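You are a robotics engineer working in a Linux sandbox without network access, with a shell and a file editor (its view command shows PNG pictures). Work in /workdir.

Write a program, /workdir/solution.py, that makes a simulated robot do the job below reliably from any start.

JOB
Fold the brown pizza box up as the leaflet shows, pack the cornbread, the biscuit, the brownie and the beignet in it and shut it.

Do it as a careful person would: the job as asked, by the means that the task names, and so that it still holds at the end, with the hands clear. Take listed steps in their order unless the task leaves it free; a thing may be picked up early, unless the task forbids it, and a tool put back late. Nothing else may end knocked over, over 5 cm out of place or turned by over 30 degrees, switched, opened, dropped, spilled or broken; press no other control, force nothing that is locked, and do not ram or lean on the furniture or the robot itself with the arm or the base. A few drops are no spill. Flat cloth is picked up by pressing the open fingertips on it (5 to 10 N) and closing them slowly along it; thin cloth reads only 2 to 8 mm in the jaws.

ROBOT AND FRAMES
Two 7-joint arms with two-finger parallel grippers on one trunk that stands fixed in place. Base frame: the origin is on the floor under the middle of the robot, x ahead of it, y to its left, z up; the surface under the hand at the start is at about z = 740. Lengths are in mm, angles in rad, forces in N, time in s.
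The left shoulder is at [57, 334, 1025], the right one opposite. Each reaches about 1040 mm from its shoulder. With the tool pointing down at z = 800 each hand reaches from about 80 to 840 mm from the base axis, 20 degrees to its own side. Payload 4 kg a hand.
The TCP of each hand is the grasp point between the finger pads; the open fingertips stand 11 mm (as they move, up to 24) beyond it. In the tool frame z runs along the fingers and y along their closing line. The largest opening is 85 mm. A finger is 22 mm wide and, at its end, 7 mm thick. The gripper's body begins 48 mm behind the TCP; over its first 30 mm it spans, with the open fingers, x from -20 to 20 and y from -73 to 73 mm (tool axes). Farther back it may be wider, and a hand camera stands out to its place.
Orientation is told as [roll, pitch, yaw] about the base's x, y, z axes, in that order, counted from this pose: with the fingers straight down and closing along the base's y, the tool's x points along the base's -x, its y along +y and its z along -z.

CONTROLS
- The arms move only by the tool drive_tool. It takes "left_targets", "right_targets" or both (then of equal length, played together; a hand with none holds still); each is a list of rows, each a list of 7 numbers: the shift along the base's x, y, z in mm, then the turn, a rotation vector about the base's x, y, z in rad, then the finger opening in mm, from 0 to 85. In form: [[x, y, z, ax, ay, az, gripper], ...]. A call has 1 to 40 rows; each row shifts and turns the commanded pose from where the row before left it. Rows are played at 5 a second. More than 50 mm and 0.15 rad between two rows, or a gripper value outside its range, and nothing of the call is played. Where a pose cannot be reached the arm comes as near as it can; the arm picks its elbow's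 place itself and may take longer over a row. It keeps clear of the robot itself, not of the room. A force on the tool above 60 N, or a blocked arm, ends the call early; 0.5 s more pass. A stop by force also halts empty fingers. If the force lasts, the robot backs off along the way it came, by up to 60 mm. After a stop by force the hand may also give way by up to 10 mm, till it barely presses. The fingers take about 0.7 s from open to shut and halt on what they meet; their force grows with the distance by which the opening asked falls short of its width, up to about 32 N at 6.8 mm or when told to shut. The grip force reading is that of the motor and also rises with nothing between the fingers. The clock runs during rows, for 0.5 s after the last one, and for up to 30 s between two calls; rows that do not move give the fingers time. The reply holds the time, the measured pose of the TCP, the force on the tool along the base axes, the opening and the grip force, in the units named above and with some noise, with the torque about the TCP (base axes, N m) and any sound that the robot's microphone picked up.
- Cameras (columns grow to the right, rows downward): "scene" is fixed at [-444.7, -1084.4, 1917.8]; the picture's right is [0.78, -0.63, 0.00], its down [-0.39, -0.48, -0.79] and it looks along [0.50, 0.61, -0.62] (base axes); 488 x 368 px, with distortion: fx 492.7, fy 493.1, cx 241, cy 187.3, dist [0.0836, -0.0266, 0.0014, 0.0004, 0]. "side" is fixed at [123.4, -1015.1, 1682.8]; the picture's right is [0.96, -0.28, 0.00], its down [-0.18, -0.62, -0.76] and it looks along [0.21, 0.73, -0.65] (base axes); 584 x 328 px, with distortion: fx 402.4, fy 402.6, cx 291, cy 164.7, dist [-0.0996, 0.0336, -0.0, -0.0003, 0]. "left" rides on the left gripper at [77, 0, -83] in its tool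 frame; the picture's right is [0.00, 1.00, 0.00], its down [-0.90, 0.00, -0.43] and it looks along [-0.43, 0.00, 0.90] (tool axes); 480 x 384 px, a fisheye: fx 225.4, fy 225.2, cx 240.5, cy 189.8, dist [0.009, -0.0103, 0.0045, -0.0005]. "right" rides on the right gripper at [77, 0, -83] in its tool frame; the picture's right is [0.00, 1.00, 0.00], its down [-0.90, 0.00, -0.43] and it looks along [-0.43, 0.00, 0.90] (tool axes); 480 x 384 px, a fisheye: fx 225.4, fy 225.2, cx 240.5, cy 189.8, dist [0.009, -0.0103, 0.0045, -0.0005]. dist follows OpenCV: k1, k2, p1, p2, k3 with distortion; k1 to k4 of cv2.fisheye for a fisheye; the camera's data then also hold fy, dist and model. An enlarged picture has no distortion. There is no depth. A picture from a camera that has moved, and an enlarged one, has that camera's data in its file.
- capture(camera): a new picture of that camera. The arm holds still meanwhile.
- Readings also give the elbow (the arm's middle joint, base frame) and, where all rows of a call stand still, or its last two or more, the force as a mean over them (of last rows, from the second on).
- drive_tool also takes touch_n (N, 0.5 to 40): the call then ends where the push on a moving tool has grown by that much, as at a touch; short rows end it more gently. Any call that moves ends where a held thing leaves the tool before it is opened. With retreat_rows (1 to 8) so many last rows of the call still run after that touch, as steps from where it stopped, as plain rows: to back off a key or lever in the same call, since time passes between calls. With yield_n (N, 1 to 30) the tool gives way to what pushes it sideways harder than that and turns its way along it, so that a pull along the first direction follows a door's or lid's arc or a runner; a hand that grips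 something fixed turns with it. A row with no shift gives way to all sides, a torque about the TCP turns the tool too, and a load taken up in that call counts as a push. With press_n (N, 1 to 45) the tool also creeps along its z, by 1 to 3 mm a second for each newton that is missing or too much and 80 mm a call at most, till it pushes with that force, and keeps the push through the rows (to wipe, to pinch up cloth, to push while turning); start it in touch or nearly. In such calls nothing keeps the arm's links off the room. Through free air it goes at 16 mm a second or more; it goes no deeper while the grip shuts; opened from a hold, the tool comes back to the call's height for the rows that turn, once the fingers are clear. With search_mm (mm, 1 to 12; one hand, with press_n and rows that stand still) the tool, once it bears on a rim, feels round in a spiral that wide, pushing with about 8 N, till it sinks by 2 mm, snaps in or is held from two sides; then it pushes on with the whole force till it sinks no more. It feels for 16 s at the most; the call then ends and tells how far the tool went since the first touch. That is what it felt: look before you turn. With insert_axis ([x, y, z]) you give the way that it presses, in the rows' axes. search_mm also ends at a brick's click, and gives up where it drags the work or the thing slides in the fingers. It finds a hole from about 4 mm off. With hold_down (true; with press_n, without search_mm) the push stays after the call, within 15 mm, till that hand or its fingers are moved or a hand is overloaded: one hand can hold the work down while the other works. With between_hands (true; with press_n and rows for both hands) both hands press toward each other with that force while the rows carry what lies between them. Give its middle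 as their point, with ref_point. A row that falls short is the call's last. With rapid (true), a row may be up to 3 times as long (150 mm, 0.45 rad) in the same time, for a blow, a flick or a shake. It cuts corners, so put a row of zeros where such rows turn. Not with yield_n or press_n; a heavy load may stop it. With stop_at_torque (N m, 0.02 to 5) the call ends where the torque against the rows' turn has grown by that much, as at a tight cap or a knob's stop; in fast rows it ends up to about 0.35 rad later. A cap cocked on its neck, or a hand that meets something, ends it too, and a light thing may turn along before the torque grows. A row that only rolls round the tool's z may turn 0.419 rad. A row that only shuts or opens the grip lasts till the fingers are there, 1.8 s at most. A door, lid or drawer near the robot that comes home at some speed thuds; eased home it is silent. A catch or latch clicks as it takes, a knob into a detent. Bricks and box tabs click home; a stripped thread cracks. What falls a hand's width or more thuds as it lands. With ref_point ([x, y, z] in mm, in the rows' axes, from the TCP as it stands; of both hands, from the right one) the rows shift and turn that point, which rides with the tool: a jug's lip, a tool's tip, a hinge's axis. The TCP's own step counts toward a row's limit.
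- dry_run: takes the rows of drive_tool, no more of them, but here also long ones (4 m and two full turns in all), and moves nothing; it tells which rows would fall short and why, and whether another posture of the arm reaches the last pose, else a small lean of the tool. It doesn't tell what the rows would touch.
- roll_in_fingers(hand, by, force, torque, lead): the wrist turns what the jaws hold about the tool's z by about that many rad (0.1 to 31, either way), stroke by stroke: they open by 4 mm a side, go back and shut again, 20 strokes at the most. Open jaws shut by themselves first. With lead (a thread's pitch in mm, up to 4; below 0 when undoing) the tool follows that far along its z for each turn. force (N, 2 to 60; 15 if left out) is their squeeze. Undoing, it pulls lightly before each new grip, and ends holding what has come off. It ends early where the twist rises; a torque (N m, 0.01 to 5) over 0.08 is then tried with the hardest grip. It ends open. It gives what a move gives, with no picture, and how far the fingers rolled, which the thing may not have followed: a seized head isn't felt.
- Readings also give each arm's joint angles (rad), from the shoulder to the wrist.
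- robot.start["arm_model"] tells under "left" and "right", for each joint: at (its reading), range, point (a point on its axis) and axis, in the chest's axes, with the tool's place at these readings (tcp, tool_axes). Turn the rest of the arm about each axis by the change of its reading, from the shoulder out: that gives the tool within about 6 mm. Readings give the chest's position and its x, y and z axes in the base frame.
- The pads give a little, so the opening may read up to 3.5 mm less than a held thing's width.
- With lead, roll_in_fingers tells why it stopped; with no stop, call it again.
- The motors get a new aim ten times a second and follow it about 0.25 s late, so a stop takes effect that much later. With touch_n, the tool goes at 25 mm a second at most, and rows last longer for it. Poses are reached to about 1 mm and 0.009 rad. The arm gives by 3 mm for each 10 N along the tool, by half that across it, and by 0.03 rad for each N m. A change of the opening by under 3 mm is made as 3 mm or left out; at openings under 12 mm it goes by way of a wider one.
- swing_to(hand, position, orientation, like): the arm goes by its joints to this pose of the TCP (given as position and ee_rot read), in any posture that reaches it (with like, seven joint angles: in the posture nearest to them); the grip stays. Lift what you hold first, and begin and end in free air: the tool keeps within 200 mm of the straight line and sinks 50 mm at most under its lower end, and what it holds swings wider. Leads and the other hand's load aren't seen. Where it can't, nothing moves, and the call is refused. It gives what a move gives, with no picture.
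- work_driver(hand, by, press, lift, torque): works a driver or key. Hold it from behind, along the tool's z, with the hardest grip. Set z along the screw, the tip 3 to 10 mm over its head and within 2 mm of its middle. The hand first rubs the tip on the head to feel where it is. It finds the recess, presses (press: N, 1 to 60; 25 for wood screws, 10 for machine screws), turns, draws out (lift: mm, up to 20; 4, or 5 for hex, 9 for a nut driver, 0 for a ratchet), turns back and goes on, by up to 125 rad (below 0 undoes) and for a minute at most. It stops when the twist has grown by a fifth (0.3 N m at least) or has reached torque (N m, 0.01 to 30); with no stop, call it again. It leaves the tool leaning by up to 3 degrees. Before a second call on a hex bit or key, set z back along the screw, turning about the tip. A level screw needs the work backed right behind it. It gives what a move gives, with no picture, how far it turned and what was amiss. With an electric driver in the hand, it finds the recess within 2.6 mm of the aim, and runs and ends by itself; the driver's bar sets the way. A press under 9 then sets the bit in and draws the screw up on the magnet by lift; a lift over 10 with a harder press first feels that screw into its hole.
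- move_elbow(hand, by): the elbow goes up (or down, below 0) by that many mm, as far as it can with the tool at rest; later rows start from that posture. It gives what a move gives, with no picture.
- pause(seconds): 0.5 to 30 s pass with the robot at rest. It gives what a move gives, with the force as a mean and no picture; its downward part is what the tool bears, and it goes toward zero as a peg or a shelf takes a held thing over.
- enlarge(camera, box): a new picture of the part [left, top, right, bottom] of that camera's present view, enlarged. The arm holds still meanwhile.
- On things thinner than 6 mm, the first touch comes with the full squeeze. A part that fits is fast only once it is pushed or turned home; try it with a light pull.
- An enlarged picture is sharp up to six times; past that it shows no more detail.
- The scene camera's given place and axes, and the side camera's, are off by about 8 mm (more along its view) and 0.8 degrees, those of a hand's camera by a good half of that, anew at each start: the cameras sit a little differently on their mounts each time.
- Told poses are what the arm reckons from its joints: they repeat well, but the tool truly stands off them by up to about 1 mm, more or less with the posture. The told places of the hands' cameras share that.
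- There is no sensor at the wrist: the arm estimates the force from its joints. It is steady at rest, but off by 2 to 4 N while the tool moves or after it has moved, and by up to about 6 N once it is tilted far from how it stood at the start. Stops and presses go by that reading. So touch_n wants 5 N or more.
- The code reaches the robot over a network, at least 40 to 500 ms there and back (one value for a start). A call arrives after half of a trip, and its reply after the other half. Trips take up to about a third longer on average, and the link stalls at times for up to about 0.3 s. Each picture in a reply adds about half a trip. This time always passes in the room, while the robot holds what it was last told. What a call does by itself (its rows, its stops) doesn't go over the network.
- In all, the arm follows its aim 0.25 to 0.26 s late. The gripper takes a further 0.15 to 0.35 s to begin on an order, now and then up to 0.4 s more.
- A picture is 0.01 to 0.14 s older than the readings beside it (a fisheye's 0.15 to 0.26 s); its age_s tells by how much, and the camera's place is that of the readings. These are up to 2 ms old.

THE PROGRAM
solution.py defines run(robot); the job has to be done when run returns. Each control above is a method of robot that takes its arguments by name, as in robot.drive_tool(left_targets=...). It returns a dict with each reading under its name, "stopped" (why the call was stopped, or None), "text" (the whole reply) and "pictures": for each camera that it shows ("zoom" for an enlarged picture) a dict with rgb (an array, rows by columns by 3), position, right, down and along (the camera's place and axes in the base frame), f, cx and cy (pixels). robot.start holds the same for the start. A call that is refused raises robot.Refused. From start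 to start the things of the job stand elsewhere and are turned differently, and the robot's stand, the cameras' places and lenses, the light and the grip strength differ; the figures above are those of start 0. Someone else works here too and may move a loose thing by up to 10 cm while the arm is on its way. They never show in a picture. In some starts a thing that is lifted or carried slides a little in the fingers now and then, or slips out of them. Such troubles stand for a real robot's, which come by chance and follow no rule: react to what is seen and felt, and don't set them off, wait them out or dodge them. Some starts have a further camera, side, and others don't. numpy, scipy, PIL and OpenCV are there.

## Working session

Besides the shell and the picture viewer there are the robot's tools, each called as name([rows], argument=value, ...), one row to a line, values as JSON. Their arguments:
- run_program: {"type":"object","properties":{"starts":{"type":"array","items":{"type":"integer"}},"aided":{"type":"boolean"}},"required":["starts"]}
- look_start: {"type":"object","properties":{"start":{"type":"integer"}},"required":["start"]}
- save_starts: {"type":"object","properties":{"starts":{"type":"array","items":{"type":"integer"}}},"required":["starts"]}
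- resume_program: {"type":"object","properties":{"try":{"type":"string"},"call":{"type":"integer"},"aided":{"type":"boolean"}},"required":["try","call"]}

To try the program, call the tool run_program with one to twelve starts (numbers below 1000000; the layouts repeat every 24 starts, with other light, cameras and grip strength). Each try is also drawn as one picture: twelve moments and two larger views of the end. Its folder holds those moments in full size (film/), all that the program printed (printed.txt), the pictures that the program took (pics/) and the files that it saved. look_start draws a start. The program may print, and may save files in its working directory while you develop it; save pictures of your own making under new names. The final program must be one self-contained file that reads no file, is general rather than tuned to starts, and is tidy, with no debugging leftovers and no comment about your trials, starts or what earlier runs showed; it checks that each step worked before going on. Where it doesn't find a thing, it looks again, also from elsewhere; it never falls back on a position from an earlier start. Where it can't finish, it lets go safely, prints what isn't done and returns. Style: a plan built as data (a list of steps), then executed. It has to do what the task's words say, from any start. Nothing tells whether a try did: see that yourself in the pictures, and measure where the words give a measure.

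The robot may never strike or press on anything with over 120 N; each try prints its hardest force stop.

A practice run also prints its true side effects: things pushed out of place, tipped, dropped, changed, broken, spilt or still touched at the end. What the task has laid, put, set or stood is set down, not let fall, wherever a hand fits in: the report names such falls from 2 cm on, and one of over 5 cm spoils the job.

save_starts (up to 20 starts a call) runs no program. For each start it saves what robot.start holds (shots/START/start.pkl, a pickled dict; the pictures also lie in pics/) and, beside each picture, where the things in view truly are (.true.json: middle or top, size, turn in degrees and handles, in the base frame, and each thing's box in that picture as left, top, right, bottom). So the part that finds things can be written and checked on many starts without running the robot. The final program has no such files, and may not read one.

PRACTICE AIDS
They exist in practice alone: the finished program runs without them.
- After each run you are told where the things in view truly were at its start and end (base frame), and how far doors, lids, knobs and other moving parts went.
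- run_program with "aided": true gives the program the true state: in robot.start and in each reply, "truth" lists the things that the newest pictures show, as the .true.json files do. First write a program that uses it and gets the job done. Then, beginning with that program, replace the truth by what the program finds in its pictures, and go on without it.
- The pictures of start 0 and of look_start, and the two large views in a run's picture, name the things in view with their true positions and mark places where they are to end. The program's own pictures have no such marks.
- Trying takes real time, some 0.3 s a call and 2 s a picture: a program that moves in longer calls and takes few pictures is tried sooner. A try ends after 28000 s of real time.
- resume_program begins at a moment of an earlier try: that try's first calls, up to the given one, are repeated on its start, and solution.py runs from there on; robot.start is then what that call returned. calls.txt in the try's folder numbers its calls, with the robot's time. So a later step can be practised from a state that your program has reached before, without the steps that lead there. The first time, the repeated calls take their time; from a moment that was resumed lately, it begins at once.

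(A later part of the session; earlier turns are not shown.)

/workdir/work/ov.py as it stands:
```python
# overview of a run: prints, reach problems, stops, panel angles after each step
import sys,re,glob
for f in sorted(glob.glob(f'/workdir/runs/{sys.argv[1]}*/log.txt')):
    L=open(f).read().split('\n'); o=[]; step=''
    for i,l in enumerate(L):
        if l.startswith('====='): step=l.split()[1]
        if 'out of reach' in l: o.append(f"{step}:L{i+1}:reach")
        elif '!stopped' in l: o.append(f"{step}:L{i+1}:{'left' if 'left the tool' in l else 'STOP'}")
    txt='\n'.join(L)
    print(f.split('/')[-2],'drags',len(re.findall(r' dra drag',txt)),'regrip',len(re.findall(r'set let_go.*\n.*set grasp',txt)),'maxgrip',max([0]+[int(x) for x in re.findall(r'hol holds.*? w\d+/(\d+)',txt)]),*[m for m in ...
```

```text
truly, parts that move: door lever turns from 0 (shut) to 40 (open) degrees: -0 at the start, -0 to -0 on the way, -0 at the end; brown pizza box wall top turns from 90 (shut) to 0 (open) degrees: -0 at the start, -0 to 94.5 on the way, 84.8 at the end; brown pizza box inner wall turns from 90 (shut) to 0 (open) degrees: -0 at the start, -0 to 121.1 on the way, 94.4 at the end; brown pizza box front wall turns from 90 (shut) to 0 (open) degrees: -0 at the start, -0.1 to 90.6 on the way, 89.5 at the end; brown pizza box left front ear turns from 90 (shut) to 0 (open) degrees: -0 at the start, -17.8 to 134 on the way, 89.6 at the end; brown pizza box right front ear turns from 90 (shut) to 0 (open) degrees: -0 at the start, -22.9 to 136.4 on the way, 89.6 at the end; brown pizza box left side turns from 90 (shut) to 0 (open) degrees: -0 at the start, -0 to 142.7 on the way, 89.5 at the end; brown pizza box right side turns from 90 (shut) to 0 (open) degrees: -0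 at the start, -0 to 144.5 on the way, 89.5 at the end
pack the beignet: the fingers do not feel the beignet
The box is folded, packed and shut.

start 113: the program ran to its end; ended at 793 s after 484 calls; force stops 0; side effects: none; picture: runs/062_start113/film.png
truly, at the start (base frame, mm): brown pizza box middle [509.0, -154.0, 741.0], turned 161.0 degrees; cornbread middle [466.0, 164.0, 764.0], turned 94.0 degrees; brown pizza box inside top [508.0, -156.0, 743.0], turned 161.0 degrees; biscuit middle [466.0, 249.0, 765.0], turned 90.0 degrees; brownie middle [381.0, 164.0, 762.0], turned 87.0 degrees; beignet middle [381.0, 249.0, 764.0], turned 97.0 degrees; box leaflet middle [632.0, 291.0, 873.0], turned -87.0 degrees; brown pizza box right side middle [401.0, -116.0, 741.0], turned to -0.0 degrees (shut 90.0, open 0.0); brown pizza box right front ear middle [441.0, -5.0, 741.0], turned to -0.0 degrees (shut 90.0, open 0.0); blue serving board middle [424.0, 206.0, 745.0], turned 90.0 degrees; brown pizza box front wall middle [549.0, -42.0, 741.0], turned to -0.0 degrees (shut 90.0, open 0.0); brown pizza box wall top middle [559.0, -13.0, 741.0], turned to -0.0 degrees (shut 90.0, open 0.0); brown pizza box inner wall middle [569.0, 16.0, 741.0], turned to -0.0 degrees (shut 90.0, open 0.0); brown pizza box right back ear middle [362.0, -227.0, 741.0], turned to 0.0 degrees (shut 90.0, open 0.0); brown pizza box back wall middle [469.0, -267.0, 741.0], turned to -0.0 degrees (shut 90.0, open 0.0); brown pizza box left side middle [617.0, -192.0, 741.0], turned to -0.0 degrees (shut 90.0, open 0.0)
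truly, at the end (base frame, mm): brown pizza box middle [467.0, -58.0, 741.0], turned 179.0 degrees; cornbread middle [504.0, -98.0, 757.0], turned -180.0 degrees; brown pizza box inside top [467.0, -59.0, 743.0], turned 179.0 degrees; biscuit middle [432.0, -97.0, 758.0], turned 117.0 degrees; brownie middle [505.0, -21.0, 755.0], turned 89.0 degrees; beignet middle [433.0, -21.0, 757.0], turned 89.0 degrees; brown pizza box lid middle [467.0, -65.0, 794.0], turned to 94.0 degrees (shut 90.0, open 0.0); brown pizza box wall top middle [468.0, 31.0, 797.0], turned to 84.7 degrees (shut 90.0, open 0.0); brown pizza box inner wall middle [468.0, 27.0, 770.0], turned to 94.6 degrees (shut 90.0, open 0.0); brown pizza box lid flap middle [468.0, 22.0, 768.0], turned to 85.8 degrees (shut 90.0, open 0.0); brown pizza box front wall middle [468.0, 34.0, 769.0], turned to 89.5 degrees (shut 90.0, open 0.0); brown pizza box left lid wing middle [549.0, -64.0, 772.0], turned to 88.2 degrees (shut 90.0, open 0.0); brown pizza box right lid wing middle [385.0, -61.0, 772.0], turned to 90.0 degrees (shut 90.0, open 0.0); brown pizza box left side middle [553.0, -59.0, 769.0], turned to 89.6 degrees (shut 90.0, open 0.0); brown pizza box right side middle [380.0, -56.0, 769.0], turned to 89.6 degrees (shut 90.0, open 0.0); brown pizza box right front ear middle [411.0, 32.0, 769.0], turned to 89.6 degrees (shut 90.0, open 0.0)
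truly, parts that move: brown pizza box right side turns from 90 (shut) to 0 (open) degrees: -0 at the start, -0 to 144.7 on the way, 89.6 at the end; brown pizza box right front ear turns from 90 (shut) to 0 (open) degrees: -0 at the start, -23.2 to 136.8 on the way, 89.6 at the end; brown pizza box front wall turns from 90 (shut) to 0 (open) degrees: -0 at the start, -0.1 to 92.1 on the way, 89.5 at the end; brown pizza box wall top turns from 90 (shut) to 0 (open) degrees: -0 at the start, -0 to 94.5 on the way, 84.7 at the end; brown pizza box inner wall turns from 90 (shut) to 0 (open) degrees: -0 at the start, -0 to 123.4 on the way, 94.6 at the end; brown pizza box right back ear turns from 90 (shut) to 0 (open) degrees: 0 at the start, -23.2 to 138 on the way, 89.6 at the end; brown pizza box back wall turns from 90 (shut) to 0 (open) degrees: -0 at the start, -1.5 to 90.4 on the way, 87.8 at the end; brown pizza box left side turns from 90 (shut) to 0 (open) degrees: -0 at the start, -0 to 142 on the way, 89.6 at the end
pack the cornbread: the cornbread has been moved
The box is folded, packed and shut.

start 114: the program ran to its end; ended at 833 s after 515 calls; force stops 0; side effects: none; picture: runs/062_start114/film.png
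truly, at the start (base frame, mm): brown pizza box middle [471.0, -170.0, 741.0], turned 157.0 degrees; cornbread middle [328.0, 187.0, 764.0], turned -78.0 degrees; brown pizza box inside top [470.0, -171.0, 743.0], turned 157.0 degrees; biscuit middle [341.0, 103.0, 765.0], turned -82.0 degrees; brownie middle [412.0, 199.0, 762.0], turned -85.0 degrees; beignet middle [425.0, 115.0, 764.0], turned -75.0 degrees; box leaflet middle [588.0, 288.0, 873.0], turned -92.0 degrees; brown pizza box left side middle [576.0, -214.0, 741.0], turned to -0.0 degrees (shut 90.0, open 0.0); brown pizza box back wall middle [425.0, -280.0, 741.0], turned to -0.0 degrees (shut 90.0, open 0.0); brown pizza box left back ear middle [531.0, -322.0, 741.0], turned to 0.0 degrees (shut 90.0, open 0.0); brown pizza box front wall middle [517.0, -60.0, 741.0], turned to -0.0 degrees (shut 90.0, open 0.0); brown pizza box right side middle [366.0, -126.0, 741.0], turned to -0.0 degrees (shut 90.0, open 0.0); brown pizza box left front ear middle [622.0, -106.0, 741.0], turned to -0.0 degrees (shut 90.0, open 0.0); blue serving board middle [377.0, 151.0, 745.0], turned -82.0 degrees; brown pizza box right back ear middle [320.0, -234.0, 741.0], turned to 0.0 degrees (shut 90.0, open 0.0); brown pizza box wall top middle [529.0, -31.0, 741.0], turned to -0.0 degrees (shut 90.0, open 0.0)
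truly, at the end (base frame, mm): brown pizza box middle [423.0, -55.0, 741.0], turned 179.0 degrees; cornbread middle [460.0, -93.0, 757.0], turned -91.0 degrees; brown pizza box inside top [423.0, -57.0, 743.0], turned 179.0 degrees; biscuit middle [387.0, -93.0, 758.0], turned -61.0 degrees; brownie middle [460.0, -21.0, 755.0], turned -91.0 degrees; beignet middle [387.0, -20.0, 757.0], turned -91.0 degrees; brown pizza box lid middle [423.0, -62.0, 794.0], turned to 94.1 degrees (shut 90.0, open 0.0); brown pizza box wall top middle [424.0, 33.0, 797.0], turned to 86.4 degrees (shut 90.0, open 0.0); brown pizza box inner wall middle [424.0, 30.0, 770.0], turned to 92.9 degrees (shut 90.0, open 0.0); brown pizza box lid flap middle [424.0, 25.0, 768.0], turned to 85.7 degrees (shut 90.0, open 0.0); brown pizza box front wall middle [424.0, 37.0, 769.0], turned to 89.5 degrees (shut 90.0, open 0.0); brown pizza box right lid wing middle [341.0, -58.0, 772.0], turned to 89.5 degrees (shut 90.0, open 0.0); brown pizza box left lid wing middle [505.0, -61.0, 772.0], turned to 88.7 degrees (shut 90.0, open 0.0); brown pizza box right side middle [336.0, -54.0, 769.0], turned to 89.6 degrees (shut 90.0, open 0.0); brown pizza box right front ear middle [367.0, 34.0, 769.0], turned to 89.6 degrees (shut 90.0, open 0.0); brown pizza box left front ear middle [482.0, 33.0, 769.0], turned to 89.6 degrees (shut 90.0, open 0.0)
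truly, parts that move: brown pizza box left side turns from 90 (shut) to 0 (open) degrees: -0 at the start, -0 to 143 on the way, 89.6 at the end; brown pizza box back wall turns from 90 (shut) to 0 (open) degrees: -0 at the start, -0.6 to 90.4 on the way, 87.8 at the end; brown pizza box left back ear turns from 90 (shut) to 0 (open) degrees: 0 at the start, -18.5 to 139.4 on the way, 89.5 at the end; brown pizza box front wall turns from 90 (shut) to 0 (open) degrees: -0 at the start, -0.1 to 90.6 on the way, 89.5 at the end; brown pizza box right side turns from 90 (shut) to 0 (open) degrees: -0 at the start, -0 to 143.8 on the way, 89.6 at the end; brown pizza box left front ear turns from 90 (shut) to 0 (open) degrees: -0 at the start, -18.5 to 135.5 on the way, 89.6 at the end; brown pizza box right back ear turns from 90 (shut) to 0 (open) degrees: 0 at the start, -20.8 to 137.4 on the way, 89.5 at the end; brown pizza box wall top turns from 90 (shut) to 0 (open) degrees: -0 at the start, -0 to 93.5 on the way, 86.4 at the end
pack the biscuit: the fingers do not feel the biscuit
The box is folded, packed and shut.

start 115: the program ran to its end; ended at 841 s after 488 calls; force stops 0; side effects: none; picture: runs/062_start115/film.png
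truly, at the start (base frame, mm): brown pizza box middle [455.0, -216.0, 741.0], turned 177.0 degrees; cornbread middle [335.0, 167.0, 764.0], turned -82.0 degrees; brown pizza box inside top [455.0, -218.0, 743.0], turned 177.0 degrees; biscuit middle [341.0, 82.0, 765.0], turned -86.0 degrees; brownie middle [420.0, 173.0, 762.0], turned -89.0 degrees; beignet middle [426.0, 88.0, 764.0], turned -79.0 degrees; box leaflet middle [587.0, 236.0, 873.0], turned -91.0 degrees; blue serving board middle [380.0, 127.0, 745.0], turned -86.0 degrees; brown pizza box left side middle [569.0, -223.0, 741.0], turned to -0.0 degrees (shut 90.0, open 0.0); brown pizza box back wall middle [448.0, -335.0, 741.0], turned to -0.0 degrees (shut 90.0, open 0.0); brown pizza box front wall middle [461.0, -97.0, 741.0], turned to -0.0 degrees (shut 90.0, open 0.0); brown pizza box left back ear middle [562.0, -340.0, 741.0], turned to 0.0 degrees (shut 90.0, open 0.0); brown pizza box left front ear middle [575.0, -105.0, 741.0], turned to -0.0 degrees (shut 90.0, open 0.0); brown pizza box inner wall middle [465.0, -36.0, 741.0], turned to -0.0 degrees (shut 90.0, open 0.0); brown pizza box right side middle [341.0, -210.0, 741.0], turned to -0.0 degrees (shut 90.0, open 0.0); brown pizza box wall top middle [463.0, -66.0, 741.0], turned to -0.0 degrees (shut 90.0, open 0.0)
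truly, at the end (base frame, mm): brown pizza box middle [420.0, -89.0, 741.0], turned 179.0 degrees; cornbread middle [458.0, -128.0, 757.0], turned -92.0 degrees; biscuit middle [385.0, -126.0, 758.0], turned -59.0 degrees; brownie middle [459.0, -54.0, 755.0], turned -92.0 degrees; beignet middle [388.0, -53.0, 757.0], turned -91.0 degrees; brown pizza box lid middle [420.0, -96.0, 794.0], turned to 93.5 degrees (shut 90.0, open 0.0); brown pizza box wall top middle [422.0, -1.0, 797.0], turned to 84.4 degrees (shut 90.0, open 0.0); brown pizza box lid flap middle [422.0, -9.0, 769.0], turned to 86.3 degrees (shut 90.0, open 0.0); brown pizza box inner wall middle [422.0, -5.0, 770.0], turned to 94.8 degrees (shut 90.0, open 0.0); brown pizza box front wall middle [422.0, 3.0, 769.0], turned to 89.5 degrees (shut 90.0, open 0.0); brown pizza box left lid wing middle [503.0, -94.0, 773.0], turned to 88.9 degrees (shut 90.0, open 0.0); brown pizza box right lid wing middle [338.0, -92.0, 773.0], turned to 90.0 degrees (shut 90.0, open 0.0); brown pizza box left side middle [507.0, -90.0, 769.0], turned to 89.5 degrees (shut 90.0, open 0.0); brown pizza box right side middle [334.0, -88.0, 769.0], turned to 89.5 degrees (shut 90.0, open 0.0); brown pizza box left front ear middle [479.0, -2.0, 769.0], turned to 89.6 degrees (shut 90.0, open 0.0); brown pizza box back wall middle [419.0, -182.0, 769.0], turned to 87.8 degrees (shut 90.0, open 0.0)
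truly, parts that move: brown pizza box left side turns from 90 (shut) to 0 (open) degrees: -0 at the start, -0 to 142.6 on the way, 89.5 at the end; brown pizza box back wall turns from 90 (shut) to 0 (open) degrees: -0 at the start, -0.8 to 90.4 on the way, 87.8 at the end; brown pizza box front wall turns from 90 (shut) to 0 (open) degrees: -0 at the start, -0.1 to 91.1 on the way, 89.5 at the end; brown pizza box left back ear turns from 90 (shut) to 0 (open) degrees: 0 at the start, -17.4 to 136.8 on the way, 89.5 at the end; brown pizza box left front ear turns from 90 (shut) to 0 (open) degrees: -0 at the start, -17.4 to 136.7 on the way, 89.6 at the end; brown pizza box inner wall turns from 90 (shut) to 0 (open) degrees: -0 at the start, -0 to 122.3 on the way, 94.8 at the end; brown pizza box right side turns from 90 (shut) to 0 (open) degrees: -0 at the start, -0 to 144.2 on the way, 89.5 at the end; brown pizza box wall top turns from 90 (shut) to 0 (open) degrees: -0 at the start, -0.1 to 94.5 on the way, 84.4 at the end
pack the biscuit: the fingers do not feel the biscuit
The box is folded, packed and shut.

start 116: the program ran to its end; ended at 917 s after 488 calls; force stops 0; side effects: none; picture: runs/062_start116/film.png
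truly, at the start (base frame, mm): brown pizza box middle [418.0, -133.0, 741.0], turned -173.0 degrees; cornbread middle [337.0, 265.0, 764.0], turned -84.0 degrees; brown pizza box inside top [418.0, -135.0, 743.0], turned -173.0 degrees; biscuit middle [339.0, 180.0, 765.0], turned -88.0 degrees; brownie middle [422.0, 267.0, 762.0], turned -91.0 degrees; beignet middle [424.0, 182.0, 764.0], turned -81.0 degrees; box leaflet middle [593.0, 334.0, 873.0], turned -90.0 degrees; brown pizza box left side middle [532.0, -120.0, 741.0], turned to -0.0 degrees (shut 90.0, open 0.0); brown pizza box front wall middle [404.0, -15.0, 741.0], turned to -0.0 degrees (shut 90.0, open 0.0); brown pizza box back wall middle [432.0, -252.0, 741.0], turned to -0.0 degrees (shut 90.0, open 0.0); brown pizza box right side middle [305.0, -147.0, 741.0], turned to -0.0 degrees (shut 90.0, open 0.0); blue serving board middle [380.0, 224.0, 745.0], turned -88.0 degrees; brown pizza box left front ear middle [518.0, -3.0, 741.0], turned to -0.0 degrees (shut 90.0, open 0.0); brown pizza box wall top middle [401.0, 16.0, 741.0], turned to -0.0 degrees (shut 90.0, open 0.0); brown pizza box left back ear middle [545.0, -236.0, 741.0], turned to 0.0 degrees (shut 90.0, open 0.0); brown pizza box inner wall middle [397.0, 46.0, 741.0], turned to -0.0 degrees (shut 90.0, open 0.0)
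truly, at the end (base frame, mm): brown pizza box middle [422.0, -54.0, 741.0], turned 179.0 degrees; cornbread middle [459.0, -91.0, 757.0], turned -90.0 degrees; biscuit middle [384.0, -90.0, 758.0], turned -68.0 degrees; brownie middle [459.0, -19.0, 755.0], turned -91.0 degrees; beignet middle [387.0, -18.0, 757.0], turned -91.0 degrees; brown pizza box lid middle [422.0, -60.0, 794.0], turned to 92.8 degrees (shut 90.0, open 0.0); brown pizza box wall top middle [423.0, 35.0, 797.0], turned to 85.3 degrees (shut 90.0, open 0.0); brown pizza box inner wall middle [423.0, 31.0, 770.0], turned to 94.0 degrees (shut 90.0, open 0.0); brown pizza box lid flap middle [423.0, 27.0, 768.0], turned to 87.2 degrees (shut 90.0, open 0.0); brown pizza box front wall middle [423.0, 38.0, 769.0], turned to 89.5 degrees (shut 90.0, open 0.0); brown pizza box right lid wing middle [339.0, -56.0, 772.0], turned to 88.1 degrees (shut 90.0, open 0.0); brown pizza box left lid wing middle [504.0, -58.0, 772.0], turned to 89.2 degrees (shut 90.0, open 0.0); brown pizza box right side middle [335.0, -53.0, 769.0], turned to 89.5 degrees (shut 90.0, open 0.0); brown pizza box right front ear middle [366.0, 35.0, 769.0], turned to 89.6 degrees (shut 90.0, open 0.0); brown pizza box left side middle [509.0, -55.0, 769.0], turned to 89.5 degrees (shut 90.0, open 0.0); brown pizza box left front ear middle [481.0, 34.0, 769.0], turned to 89.6 degrees (shut 90.0, open 0.0)
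truly, parts that move: brown pizza box left side turns from 90 (shut) to 0 (open) degrees: -0 at the start, -0 to 142.6 on the way, 89.5 at the end; brown pizza box front wall turns from 90 (shut) to 0 (open) degrees: -0 at the start, -0.1 to 90.8 on the way, 89.5 at the end; brown pizza box back wall turns from 90 (shut) to 0 (open) degrees: -0 at the start, -1.1 to 90.4 on the way, 89 at the end; brown pizza box right side turns from 90 (shut) to 0 (open) degrees: -0 at the start, -0 to 142.3 on the way, 89.5 at the end; brown pizza box left front ear turns from 90 (shut) to 0 (open) degrees: -0 at the start, -17.5 to 136.4 on the way, 89.6 at the end; brown pizza box wall top turns from 90 (shut) to 0 (open) degrees: -0 at the start, -0.1 to 94.5 on the way, 85.3 at the end; brown pizza box left back ear turns from 90 (shut) to 0 (open) degrees: 0 at the start, -17.5 to 137.7 on the way, 89.5 at the end; brown pizza box inner wall turns from 90 (shut) to 0 (open) degrees: -0 at the start, -0 to 121.6 on the way, 94 at the end
pack the biscuit: the fingers do not feel the biscuit
The box is folded, packed and shut.

start 117: the program ran to its end; ended at 972 s after 497 calls; force stops 0; side effects: none; picture: runs/062_start117/film.png
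truly, at the start (base frame, mm): brown pizza box middle [425.0, -194.0, 741.0], turned -151.0 degrees; cornbread middle [333.0, 211.0, 764.0], turned -81.0 degrees; brown pizza box inside top [426.0, -196.0, 743.0], turned -151.0 degrees; biscuit middle [340.0, 126.0, 765.0], turned -85.0 degrees; brownie middle [418.0, 218.0, 762.0], turned -88.0 degrees; beignet middle [425.0, 133.0, 764.0], turned -78.0 degrees; brown pizza box left side middle [525.0, -139.0, 741.0], turned to -0.0 degrees (shut 90.0, open 0.0); brown pizza box left back ear middle [582.0, -241.0, 741.0], turned to 0.0 degrees (shut 90.0, open 0.0); brown pizza box back wall middle [483.0, -298.0, 741.0], turned to -0.0 degrees (shut 90.0, open 0.0); box leaflet middle [589.0, 285.0, 873.0], turned -90.0 degrees; brown pizza box left front ear middle [467.0, -36.0, 741.0], turned to -0.0 degrees (shut 90.0, open 0.0); brown pizza box front wall middle [367.0, -90.0, 741.0], turned to -0.0 degrees (shut 90.0, open 0.0); brown pizza box right side middle [325.0, -250.0, 741.0], turned to -0.0 degrees (shut 90.0, open 0.0); brown pizza box right back ear middle [383.0, -352.0, 741.0], turned to 0.0 degrees (shut 90.0, open 0.0); blue serving board middle [379.0, 172.0, 745.0], turned -85.0 degrees; brown pizza box left lid wing middle [631.0, -350.0, 741.0], turned to 0.0 degrees (shut 90.0, open 0.0)
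truly, at the end (base frame, mm): brown pizza box middle [422.0, -53.0, 741.0], turned 179.0 degrees; cornbread middle [458.0, -90.0, 757.0], turned -90.0 degrees; brown pizza box inside top [422.0, -55.0, 743.0], turned 179.0 degrees; biscuit middle [385.0, -89.0, 758.0], turned -59.0 degrees; brownie middle [458.0, -19.0, 755.0], turned -90.0 degrees; beignet middle [388.0, -18.0, 757.0], turned -90.0 degrees; brown pizza box lid middle [422.0, -60.0, 794.0], turned to 93.2 degrees (shut 90.0, open 0.0); brown pizza box wall top middle [423.0, 35.0, 797.0], turned to 86.9 degrees (shut 90.0, open 0.0); brown pizza box lid flap middle [423.0, 27.0, 769.0], turned to 86.7 degrees (shut 90.0, open 0.0); brown pizza box inner wall middle [423.0, 32.0, 770.0], turned to 92.3 degrees (shut 90.0, open 0.0); brown pizza box front wall middle [423.0, 39.0, 769.0], turned to 89.5 degrees (shut 90.0, open 0.0); brown pizza box right lid wing middle [341.0, -56.0, 772.0], turned to 90.7 degrees (shut 90.0, open 0.0); brown pizza box left lid wing middle [505.0, -58.0, 772.0], turned to 88.2 degrees (shut 90.0, open 0.0); brown pizza box right side middle [336.0, -52.0, 769.0], turned to 89.5 degrees (shut 90.0, open 0.0); brown pizza box left side middle [509.0, -54.0, 769.0], turned to 89.5 degrees (shut 90.0, open 0.0); brown pizza box left front ear middle [481.0, 35.0, 769.0], turned to 89.6 degrees (shut 90.0, open 0.0)
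truly, parts that move: brown pizza box left side turns from 90 (shut) to 0 (open) degrees: -0 at the start, -0 to 142.6 on the way, 89.5 at the end; brown pizza box left back ear turns from 90 (shut) to 0 (open) degrees: 0 at the start, -17.6 to 138 on the way, 89.5 at the end; brown pizza box back wall turns from 90 (shut) to 0 (open) degrees: -0 at the start, -0.9 to 90.4 on the way, 88.4 at the end; brown pizza box left front ear turns from 90 (shut) to 0 (open) degrees: -0 at the start, -17.6 to 135.4 on the way, 89.6 at the end; brown pizza box front wall turns from 90 (shut) to 0 (open) degrees: -0 at the start, -0.1 to 90.9 on the way, 89.5 at the end; brown pizza box right side turns from 90 (shut) to 0 (open) degrees: -0 at the start, -0 to 145.4 on the way, 89.5 at the end; brown pizza box right back ear turns from 90 (shut) to 0 (open) degrees: 0 at the start, -25.2 to 138.4 on the way, 89.5 at the end; brown pizza box left lid wing turns from 90 (shut) to 0 (open) degrees: 0 at the start, 0 to 148.8 on the way, 88.2 at the end
pack the biscuit: the fingers do not feel the biscuit
The box is folded, packed and shut.

start 118: the program ran to its end; ended at 814 s after 473 calls; force stops 0; side effects: none; picture: runs/062_start118/film.png
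truly, at the start (base frame, mm): brown pizza box middle [432.0, -214.0, 741.0], turned 150.0 degrees; cornbread middle [321.0, 197.0, 764.0], turned -78.0 degrees; brown pizza box inside top [431.0, -215.0, 743.0], turned 150.0 degrees; biscuit middle [332.0, 113.0, 765.0], turned -82.0 degrees; brownie middle [405.0, 208.0, 762.0], turned -85.0 degrees; beignet middle [417.0, 124.0, 764.0], turned -75.0 degrees; brown pizza box front wall middle [491.0, -111.0, 741.0], turned to -0.0 degrees (shut 90.0, open 0.0); brown pizza box wall top middle [506.0, -84.0, 741.0], turned to -0.0 degrees (shut 90.0, open 0.0); brown pizza box left front ear middle [589.0, -169.0, 741.0], turned to -0.0 degrees (shut 90.0, open 0.0); brown pizza box inner wall middle [521.0, -57.0, 741.0], turned to -0.0 degrees (shut 90.0, open 0.0); box leaflet middle [588.0, 229.0, 873.0], turned -90.0 degrees; brown pizza box left side middle [531.0, -271.0, 741.0], turned to -0.0 degrees (shut 90.0, open 0.0); brown pizza box right front ear middle [391.0, -55.0, 741.0], turned to -0.0 degrees (shut 90.0, open 0.0); brown pizza box right side middle [333.0, -157.0, 741.0], turned to 0.0 degrees (shut 90.0, open 0.0); brown pizza box back wall middle [372.0, -317.0, 741.0], turned to -0.0 degrees (shut 90.0, open 0.0); brown pizza box left back ear middle [472.0, -373.0, 741.0], turned to 0.0 degrees (shut 90.0, open 0.0)
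truly, at the end (base frame, mm): brown pizza box middle [428.0, -99.0, 741.0], turned 179.0 degrees; cornbread middle [466.0, -136.0, 757.0], turned -94.0 degrees; brown pizza box inside top [428.0, -101.0, 743.0], turned 179.0 degrees; biscuit middle [394.0, -137.0, 758.0], turned -55.0 degrees; brownie middle [468.0, -65.0, 755.0], turned -91.0 degrees; beignet middle [396.0, -63.0, 757.0], turned -91.0 degrees; brown pizza box lid middle [428.0, -106.0, 793.0], turned to 94.1 degrees (shut 90.0, open 0.0); brown pizza box wall top middle [429.0, -11.0, 797.0], turned to 81.8 degrees (shut 90.0, open 0.0); brown pizza box inner wall middle [429.0, -14.0, 770.0], turned to 97.4 degrees (shut 90.0, open 0.0); brown pizza box lid flap middle [429.0, -19.0, 767.0], turned to 85.7 degrees (shut 90.0, open 0.0); brown pizza box front wall middle [429.0, -7.0, 769.0], turned to 89.5 degrees (shut 90.0, open 0.0); brown pizza box left lid wing middle [510.0, -105.0, 771.0], turned to 88.1 degrees (shut 90.0, open 0.0); brown pizza box right lid wing middle [346.0, -102.0, 771.0], turned to 90.0 degrees (shut 90.0, open 0.0); brown pizza box left side middle [514.0, -101.0, 769.0], turned to 89.6 degrees (shut 90.0, open 0.0); brown pizza box left front ear middle [486.0, -12.0, 769.0], turned to 89.6 degrees (shut 90.0, open 0.0); brown pizza box right side middle [341.0, -98.0, 769.0], turned to 89.6 degrees (shut 90.0, open 0.0)
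truly, parts that move: brown pizza box front wall turns from 90 (shut) to 0 (open) degrees: -0 at the start, -0.1 to 91.5 on the way, 89.5 at the end; brown pizza box wall top turns from 90 (shut) to 0 (open) degrees: -0 at the start, -0 to 94.4 on the way, 81.8 at the end; brown pizza box left front ear turns from 90 (shut) to 0 (open) degrees: -0 at the start, -19.2 to 137.5 on the way, 89.6 at the end; brown pizza box inner wall turns from 90 (shut) to 0 (open) degrees: -0 at the start, -0 to 121.3 on the way, 97.4 at the end; brown pizza box left side turns from 90 (shut) to 0 (open) degrees: -0 at the start, -0 to 143.2 on the way, 89.6 at the end; brown pizza box right front ear turns from 90 (shut) to 0 (open) degrees: -0 at the start, -23.4 to 137.3 on the way, 89.6 at the end; brown pizza box right side turns from 90 (shut) to 0 (open) degrees: 0 at the start, 0 to 144.7 on the way, 89.6 at the end; brown pizza box back wall turns from 90 (shut) to 0 (open) degrees: -0 at the start, -0.8 to 90.4 on the way, 88.1 at the end
The box is folded, packed and shut.

start 119: the program ran to its end; ended at 994 s after 534 calls; force stops 0; side effects: none; picture: runs/062_start119/film.png
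truly, at the start (base frame, mm): brown pizza box middle [411.0, -116.0, 741.0], turned -178.0 degrees; cornbread middle [354.0, 299.0, 764.0], turned -170.0 degrees; brown pizza box inside top [411.0, -117.0, 743.0], turned -178.0 degrees; biscuit middle [270.0, 291.0, 765.0], turned -174.0 degrees; brownie middle [362.0, 214.0, 762.0], turned -177.0 degrees; beignet middle [278.0, 206.0, 764.0], turned -167.0 degrees; brown pizza box front wall middle [407.0, 4.0, 741.0], turned to -0.0 degrees (shut 90.0, open 0.0); brown pizza box wall top middle [406.0, 35.0, 741.0], turned to -0.0 degrees (shut 90.0, open 0.0); brown pizza box inner wall middle [405.0, 65.0, 741.0], turned to -0.0 degrees (shut 90.0, open 0.0); brown pizza box right front ear middle [293.0, -2.0, 741.0], turned to -0.0 degrees (shut 90.0, open 0.0); box leaflet middle [542.0, 335.0, 873.0], turned -90.0 degrees; brown pizza box left front ear middle [521.0, 6.0, 741.0], turned to -0.0 degrees (shut 90.0, open 0.0); brown pizza box right side middle [297.0, -120.0, 741.0], turned to -0.0 degrees (shut 90.0, open 0.0); brown pizza box left side middle [525.0, -112.0, 741.0], turned to -0.0 degrees (shut 90.0, open 0.0); door lever middle [672.0, 762.0, 1021.0], turned to -0.0 degrees (shut 0.0, open 40.0); brown pizza box back wall middle [415.0, -235.0, 741.0], turned to -0.0 degrees (shut 90.0, open 0.0)
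truly, at the end (base frame, mm): brown pizza box middle [380.0, -56.0, 741.0], turned 178.0 degrees; cornbread middle [416.0, -94.0, 757.0], turned 179.0 degrees; biscuit middle [344.0, -93.0, 758.0], turned -109.0 degrees; brownie middle [417.0, -19.0, 755.0], turned -92.0 degrees; beignet middle [345.0, -19.0, 757.0], turned -93.0 degrees; brown pizza box lid middle [380.0, -63.0, 794.0], turned to 93.9 degrees (shut 90.0, open 0.0); brown pizza box wall top middle [383.0, 33.0, 797.0], turned to 82.8 degrees (shut 90.0, open 0.0); brown pizza box inner wall middle [383.0, 29.0, 770.0], turned to 96.4 degrees (shut 90.0, open 0.0); brown pizza box lid flap middle [383.0, 24.0, 768.0], turned to 85.9 degrees (shut 90.0, open 0.0); brown pizza box front wall middle [383.0, 36.0, 769.0], turned to 89.5 degrees (shut 90.0, open 0.0); brown pizza box left lid wing middle [462.0, -62.0, 772.0], turned to 89.6 degrees (shut 90.0, open 0.0); brown pizza box right lid wing middle [298.0, -58.0, 772.0], turned to 88.2 degrees (shut 90.0, open 0.0); brown pizza box left side middle [467.0, -58.0, 769.0], turned to 89.6 degrees (shut 90.0, open 0.0); brown pizza box right side middle [294.0, -53.0, 769.0], turned to 89.6 degrees (shut 90.0, open 0.0); brown pizza box left front ear middle [440.0, 31.0, 769.0], turned to 89.6 degrees (shut 90.0, open 0.0); brown pizza box right front ear middle [326.0, 34.0, 769.0], turned to 89.6 degrees (shut 90.0, open 0.0)
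truly, parts that move: brown pizza box front wall turns from 90 (shut) to 0 (open) degrees: -0 at the start, -0.1 to 90.8 on the way, 89.5 at the end; brown pizza box wall top turns from 90 (shut) to 0 (open) degrees: -0 at the start, -0 to 94.4 on the way, 82.8 at the end; brown pizza box inner wall turns from 90 (shut) to 0 (open) degrees: -0 at the start, -0 to 121.1 on the way, 96.4 at the end; brown pizza box right front ear turns from 90 (shut) to 0 (open) degrees: -0 at the start, -16.5 to 139.3 on the way, 89.6 at the end; brown pizza box left front ear turns from 90 (shut) to 0 (open) degrees: -0 at the start, -18.6 to 135.7 on the way, 89.6 at the end; brown pizza box right side turns from 90 (shut) to 0 (open) degrees: -0 at the start, -0 to 142.2 on the way, 89.6 at the end; brown pizza box left side turns from 90 (shut) to 0 (open) degrees: -0 at the start, -0 to 143 on the way, 89.6 at the end; door lever turns from 0 (shut) to 40 (open) degrees: -0 at the start, -0 to -0 on the way, -0 at the end
pack the brownie: the fingers do not feel the brownie
pack the brownie: the brownie has been moved
The box is folded, packed and shut.

start 120: the program ran to its end; ended at 910 s after 485 calls; force stops 0; side effects: none; picture: runs/062_start120/film.png
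truly, at the start (base frame, mm): brown pizza box middle [518.0, -96.0, 741.0], turned 166.0 degrees; cornbread middle [377.0, 259.0, 764.0], turned -89.0 degrees; brown pizza box inside top [518.0, -97.0, 743.0], turned 166.0 degrees; biscuit middle [372.0, 175.0, 765.0], turned -93.0 degrees; brownie middle [462.0, 255.0, 762.0], turned -96.0 degrees; beignet middle [457.0, 170.0, 764.0], turned -86.0 degrees; box leaflet middle [636.0, 332.0, 873.0], turned -91.0 degrees; blue serving board middle [417.0, 215.0, 745.0], turned -93.0 degrees; brown pizza box right side middle [408.0, -68.0, 741.0], turned to -0.0 degrees (shut 90.0, open 0.0); brown pizza box right front ear middle [436.0, 46.0, 741.0], turned to -0.0 degrees (shut 90.0, open 0.0); brown pizza box right back ear middle [379.0, -182.0, 741.0], turned to 0.0 degrees (shut 90.0, open 0.0); brown pizza box front wall middle [547.0, 20.0, 741.0], turned to -0.0 degrees (shut 90.0, open 0.0); brown pizza box wall top middle [555.0, 50.0, 741.0], turned to -0.0 degrees (shut 90.0, open 0.0); brown pizza box back wall middle [489.0, -211.0, 741.0], turned to -0.0 degrees (shut 90.0, open 0.0); brown pizza box inner wall middle [562.0, 79.0, 741.0], turned to -0.0 degrees (shut 90.0, open 0.0); brown pizza box right lid wing middle [360.0, -300.0, 741.0], turned to 0.0 degrees (shut 90.0, open 0.0)
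truly, at the end (base frame, mm): brown pizza box middle [474.0, -64.0, 741.0], turned 179.0 degrees; cornbread middle [509.0, -102.0, 757.0], turned -91.0 degrees; brown pizza box inside top [474.0, -66.0, 743.0], turned 179.0 degrees; biscuit middle [438.0, -103.0, 758.0], turned -68.0 degrees; brownie middle [512.0, -27.0, 755.0], turned -91.0 degrees; beignet middle [439.0, -27.0, 757.0], turned -91.0 degrees; brown pizza box lid middle [474.0, -71.0, 794.0], turned to 93.7 degrees (shut 90.0, open 0.0); brown pizza box wall top middle [476.0, 25.0, 797.0], turned to 84.8 degrees (shut 90.0, open 0.0); brown pizza box lid flap middle [476.0, 16.0, 769.0], turned to 86.1 degrees (shut 90.0, open 0.0); brown pizza box inner wall middle [476.0, 21.0, 770.0], turned to 94.4 degrees (shut 90.0, open 0.0); brown pizza box front wall middle [476.0, 28.0, 769.0], turned to 89.5 degrees (shut 90.0, open 0.0); brown pizza box right lid wing middle [392.0, -66.0, 772.0], turned to 90.5 degrees (shut 90.0, open 0.0); brown pizza box left lid wing middle [556.0, -70.0, 772.0], turned to 88.1 degrees (shut 90.0, open 0.0); brown pizza box right side middle [387.0, -62.0, 769.0], turned to 89.5 degrees (shut 90.0, open 0.0); brown pizza box left side middle [560.0, -66.0, 769.0], turned to 89.5 degrees (shut 90.0, open 0.0); brown pizza box right front ear middle [419.0, 26.0, 769.0], turned to 89.6 degrees (shut 90.0, open 0.0)
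truly, parts that move: brown pizza box right side turns from 90 (shut) to 0 (open) degrees: -0 at the start, -0 to 143.3 on the way, 89.5 at the end; brown pizza box right front ear turns from 90 (shut) to 0 (open) degrees: -0 at the start, -19.4 to 138.1 on the way, 89.6 at the end; brown pizza box right back ear turns from 90 (shut) to 0 (open) degrees: 0 at the start, -19.4 to 138.5 on the way, 89.5 at the end; brown pizza box front wall turns from 90 (shut) to 0 (open) degrees: -0 at the start, -0.1 to 90.8 on the way, 89.5 at the end; brown pizza box wall top turns from 90 (shut) to 0 (open) degrees: -0 at the start, -0 to 93.8 on the way, 84.8 at the end; brown pizza box back wall turns from 90 (shut) to 0 (open) degrees: -0 at the start, -1.1 to 90.4 on the way, 87.8 at the end; brown pizza box inner wall turns from 90 (shut) to 0 (open) degrees: -0 at the start, -0 to 121.7 on the way, 94.4 at the end; brown pizza box right lid wing turns from 90 (shut) to 0 (open) degrees: 0 at the start, 0 to 153.1 on the way, 90.5 at the end
pack the biscuit: the fingers do not feel the biscuit
The box is folded, packed and shut.

start 121: the program ran to its end; ended at 1048 s after 490 calls; force stops 0; side effects: none; picture: runs/062_start121/film.png
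truly, at the start (base frame, mm): brown pizza box middle [494.0, -295.0, 741.0], turned 151.0 degrees; cornbread middle [327.0, 97.0, 764.0], turned -77.0 degrees; brown pizza box inside top [493.0, -296.0, 743.0], turned 151.0 degrees; biscuit middle [340.0, 13.0, 765.0], turned -81.0 degrees; brownie middle [411.0, 110.0, 762.0], turned -84.0 degrees; beignet middle [424.0, 26.0, 764.0], turned -74.0 degrees; box leaflet middle [591.0, 148.0, 873.0], turned -91.0 degrees; blue serving board middle [376.0, 61.0, 745.0], turned -81.0 degrees; brown pizza box right side middle [394.0, -239.0, 741.0], turned to -0.0 degrees (shut 90.0, open 0.0); brown pizza box front wall middle [551.0, -190.0, 741.0], turned to -0.0 degrees (shut 90.0, open 0.0); brown pizza box right front ear middle [451.0, -136.0, 741.0], turned to -0.0 degrees (shut 90.0, open 0.0); brown pizza box wall top middle [566.0, -163.0, 741.0], turned to -0.0 degrees (shut 90.0, open 0.0); brown pizza box back wall middle [436.0, -399.0, 741.0], turned to -0.0 degrees (shut 90.0, open 0.0); brown pizza box left side middle [593.0, -350.0, 741.0], turned to -0.0 degrees (shut 90.0, open 0.0); brown pizza box right back ear middle [337.0, -342.0, 741.0], turned to 0.0 degrees (shut 90.0, open 0.0); brown pizza box inner wall middle [581.0, -136.0, 741.0], turned to -0.0 degrees (shut 90.0, open 0.0)
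truly, at the end (base frame, mm): brown pizza box middle [418.0, -175.0, 741.0], turned 180.0 degrees; cornbread middle [456.0, -213.0, 757.0], turned -90.0 degrees; biscuit middle [382.0, -214.0, 758.0], turned -65.0 degrees; brownie middle [455.0, -136.0, 755.0], turned -90.0 degrees; beignet middle [382.0, -139.0, 757.0], turned -91.0 degrees; brown pizza box lid middle [417.0, -182.0, 794.0], turned to 93.8 degrees (shut 90.0, open 0.0); brown pizza box wall top middle [418.0, -86.0, 797.0], turned to 82.3 degrees (shut 90.0, open 0.0); brown pizza box inner wall middle [418.0, -90.0, 770.0], turned to 96.9 degrees (shut 90.0, open 0.0); brown pizza box lid flap middle [418.0, -95.0, 768.0], turned to 86.0 degrees (shut 90.0, open 0.0); brown pizza box front wall middle [418.0, -83.0, 769.0], turned to 89.5 degrees (shut 90.0, open 0.0); brown pizza box left lid wing middle [500.0, -180.0, 772.0], turned to 88.1 degrees (shut 90.0, open 0.0); brown pizza box right lid wing middle [335.0, -178.0, 772.0], turned to 89.2 degrees (shut 90.0, open 0.0); brown pizza box left side middle [504.0, -176.0, 769.0], turned to 89.6 degrees (shut 90.0, open 0.0); brown pizza box left front ear middle [476.0, -87.0, 769.0], turned to 89.6 degrees (shut 90.0, open 0.0); brown pizza box right side middle [331.0, -174.0, 769.0], turned to 89.6 degrees (shut 90.0, open 0.0); brown pizza box back wall middle [417.0, -268.0, 769.0], turned to 87.9 degrees (shut 90.0, open 0.0)
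truly, parts that move: brown pizza box right side turns from 90 (shut) to 0 (open) degrees: -0 at the start, -0 to 142.8 on the way, 89.6 at the end; brown pizza box front wall turns from 90 (shut) to 0 (open) degrees: -0 at the start, -0.1 to 90.7 on the way, 89.5 at the end; brown pizza box right front ear turns from 90 (shut) to 0 (open) degrees: -0 at the start, -18.1 to 138.3 on the way, 89.6 at the end; brown pizza box wall top turns from 90 (shut) to 0 (open) degrees: -0 at the start, -0 to 94.5 on the way, 82.3 at the end; brown pizza box back wall turns from 90 (shut) to 0 (open) degrees: -0 at the start, -0.9 to 90.4 on the way, 87.9 at the end; brown pizza box left side turns from 90 (shut) to 0 (open) degrees: -0 at the start, -0 to 142.9 on the way, 89.6 at the end; brown pizza box right back ear turns from 90 (shut) to 0 (open) degrees: 0 at the start, -18 to 136.3 on the way, 89.5 at the end; brown pizza box inner wall turns from 90 (shut) to 0 (open) degrees: -0 at the start, -0 to 121.8 on the way, 96.9 at the end
The box is folded, packed and shut.
```

```bash
cd /workdir/work; python3 ov.py 062 | head -80; grep -n "=====" ../runs/062_start110/log.txt
```

```text
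062_start110 drags 6 regrip 0 maxgrip 0 FW=84 NW=85 flap=33 BW=31 BW=3 nwg=91 fwg=91 flap=64 BW=43 lid=87 lid=89
062_start111 drags 8 regrip 0 maxgrip 0 FW=86 NW=84 flap=32 BW=33 BW=2 nwg=90 fwg=89 flap=63 BW=42 lid=87
062_start112 drags 7 regrip 0 maxgrip 0 FW=84 NW=85 flap=34 BW=32 BW=1 nwg=91 fwg=90 flap=61 BW=40 lid=86
062_start113 drags 5 regrip 0 maxgrip 0 FW=84 NW=85 flap=31 BW=32 BW=1 nwg=91 fwg=89 flap=61 BW=40 lid=87
062_start114 drags 7 regrip 0 maxgrip 0 FW=85 NW=84 flap=32 BW=31 BW=0 nwg=91 fwg=89 flap=63 BW=39 lid=88
062_start115 drags 5 regrip 0 maxgrip 0 FW=84 NW=84 flap=32 BW=33 BW=1 nwg=92 fwg=90 flap=63 BW=41 lid=89
062_start116 drags 5 regrip 0 maxgrip 0 FW=85 NW=84 flap=32 BW=32 BW=0 nwg=89 fwg=90 flap=62 BW=39 lid=84
062_start117 drags 6 regrip 0 maxgrip 0 FW=84 NW=85 flap=37 BW=31 BW=0 nwg=91 fwg=88 flap=62 BW=39 lid=86
062_start118 drags 5 regrip 0 maxgrip 0 FW=85 NW=85 flap=28 BW=34 BW=2 nwg=91 fwg=90 flap=61 BW=42 lid=87
062_start119 drags 8 regrip 0 maxgrip 0 FW=85 NW=83 flap=33 BW=34 BW=2 nwg=90 fwg=91 flap=63 BW=42 lid=89
062_start120 drags 5 regrip 0 maxgrip 0 FW=83 NW=84 flap=33 BW=33 BW=0 nwg=92 fwg=89 flap=61 BW=40 lid=85
062_start121 drags 7 regrip 0 maxgrip 0 FW=85 NW=83 flap=32 BW=34 BW=2 nwg=90 fwg=88 flap=61 BW=42 lid=85
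1:===== 0 find the blank t0.0 real 0
11:===== 1 fold the far wall up t23.8 real 59
55:===== 2 fold the near wall up t112.1 real 297
84:===== 3 fold the back ears in t167.8 real 417
109:===== 4 fold the front ears in t234.7 real 582
133:===== 5 roll the front wall and lock it t300.4 real 734
170:===== 6 fold the back wall up t377.5 real 920
222:===== 7 lay the lid back t474.8 real 1191
235:===== 8 fold the near wing t503.9 real 1271
256:===== 9 fold the far wing t548.2 real 1386
287:===== 10 fold the flap t607.4 real 1536
302:===== 11 raise the lid again t636.1 real 1592
319:===== 12 pack the cornbread t676.8 real 1680
352:===== 13 pack the biscuit t720.9 real 1789
409:===== 14 pack the brownie t798.8 real 1969
442:===== 15 pack the beignet t843.8 real 2054
503:===== 16 check the packing t927.3 real 2258
509:===== 17 shut the lid t932.1 real 2270
```

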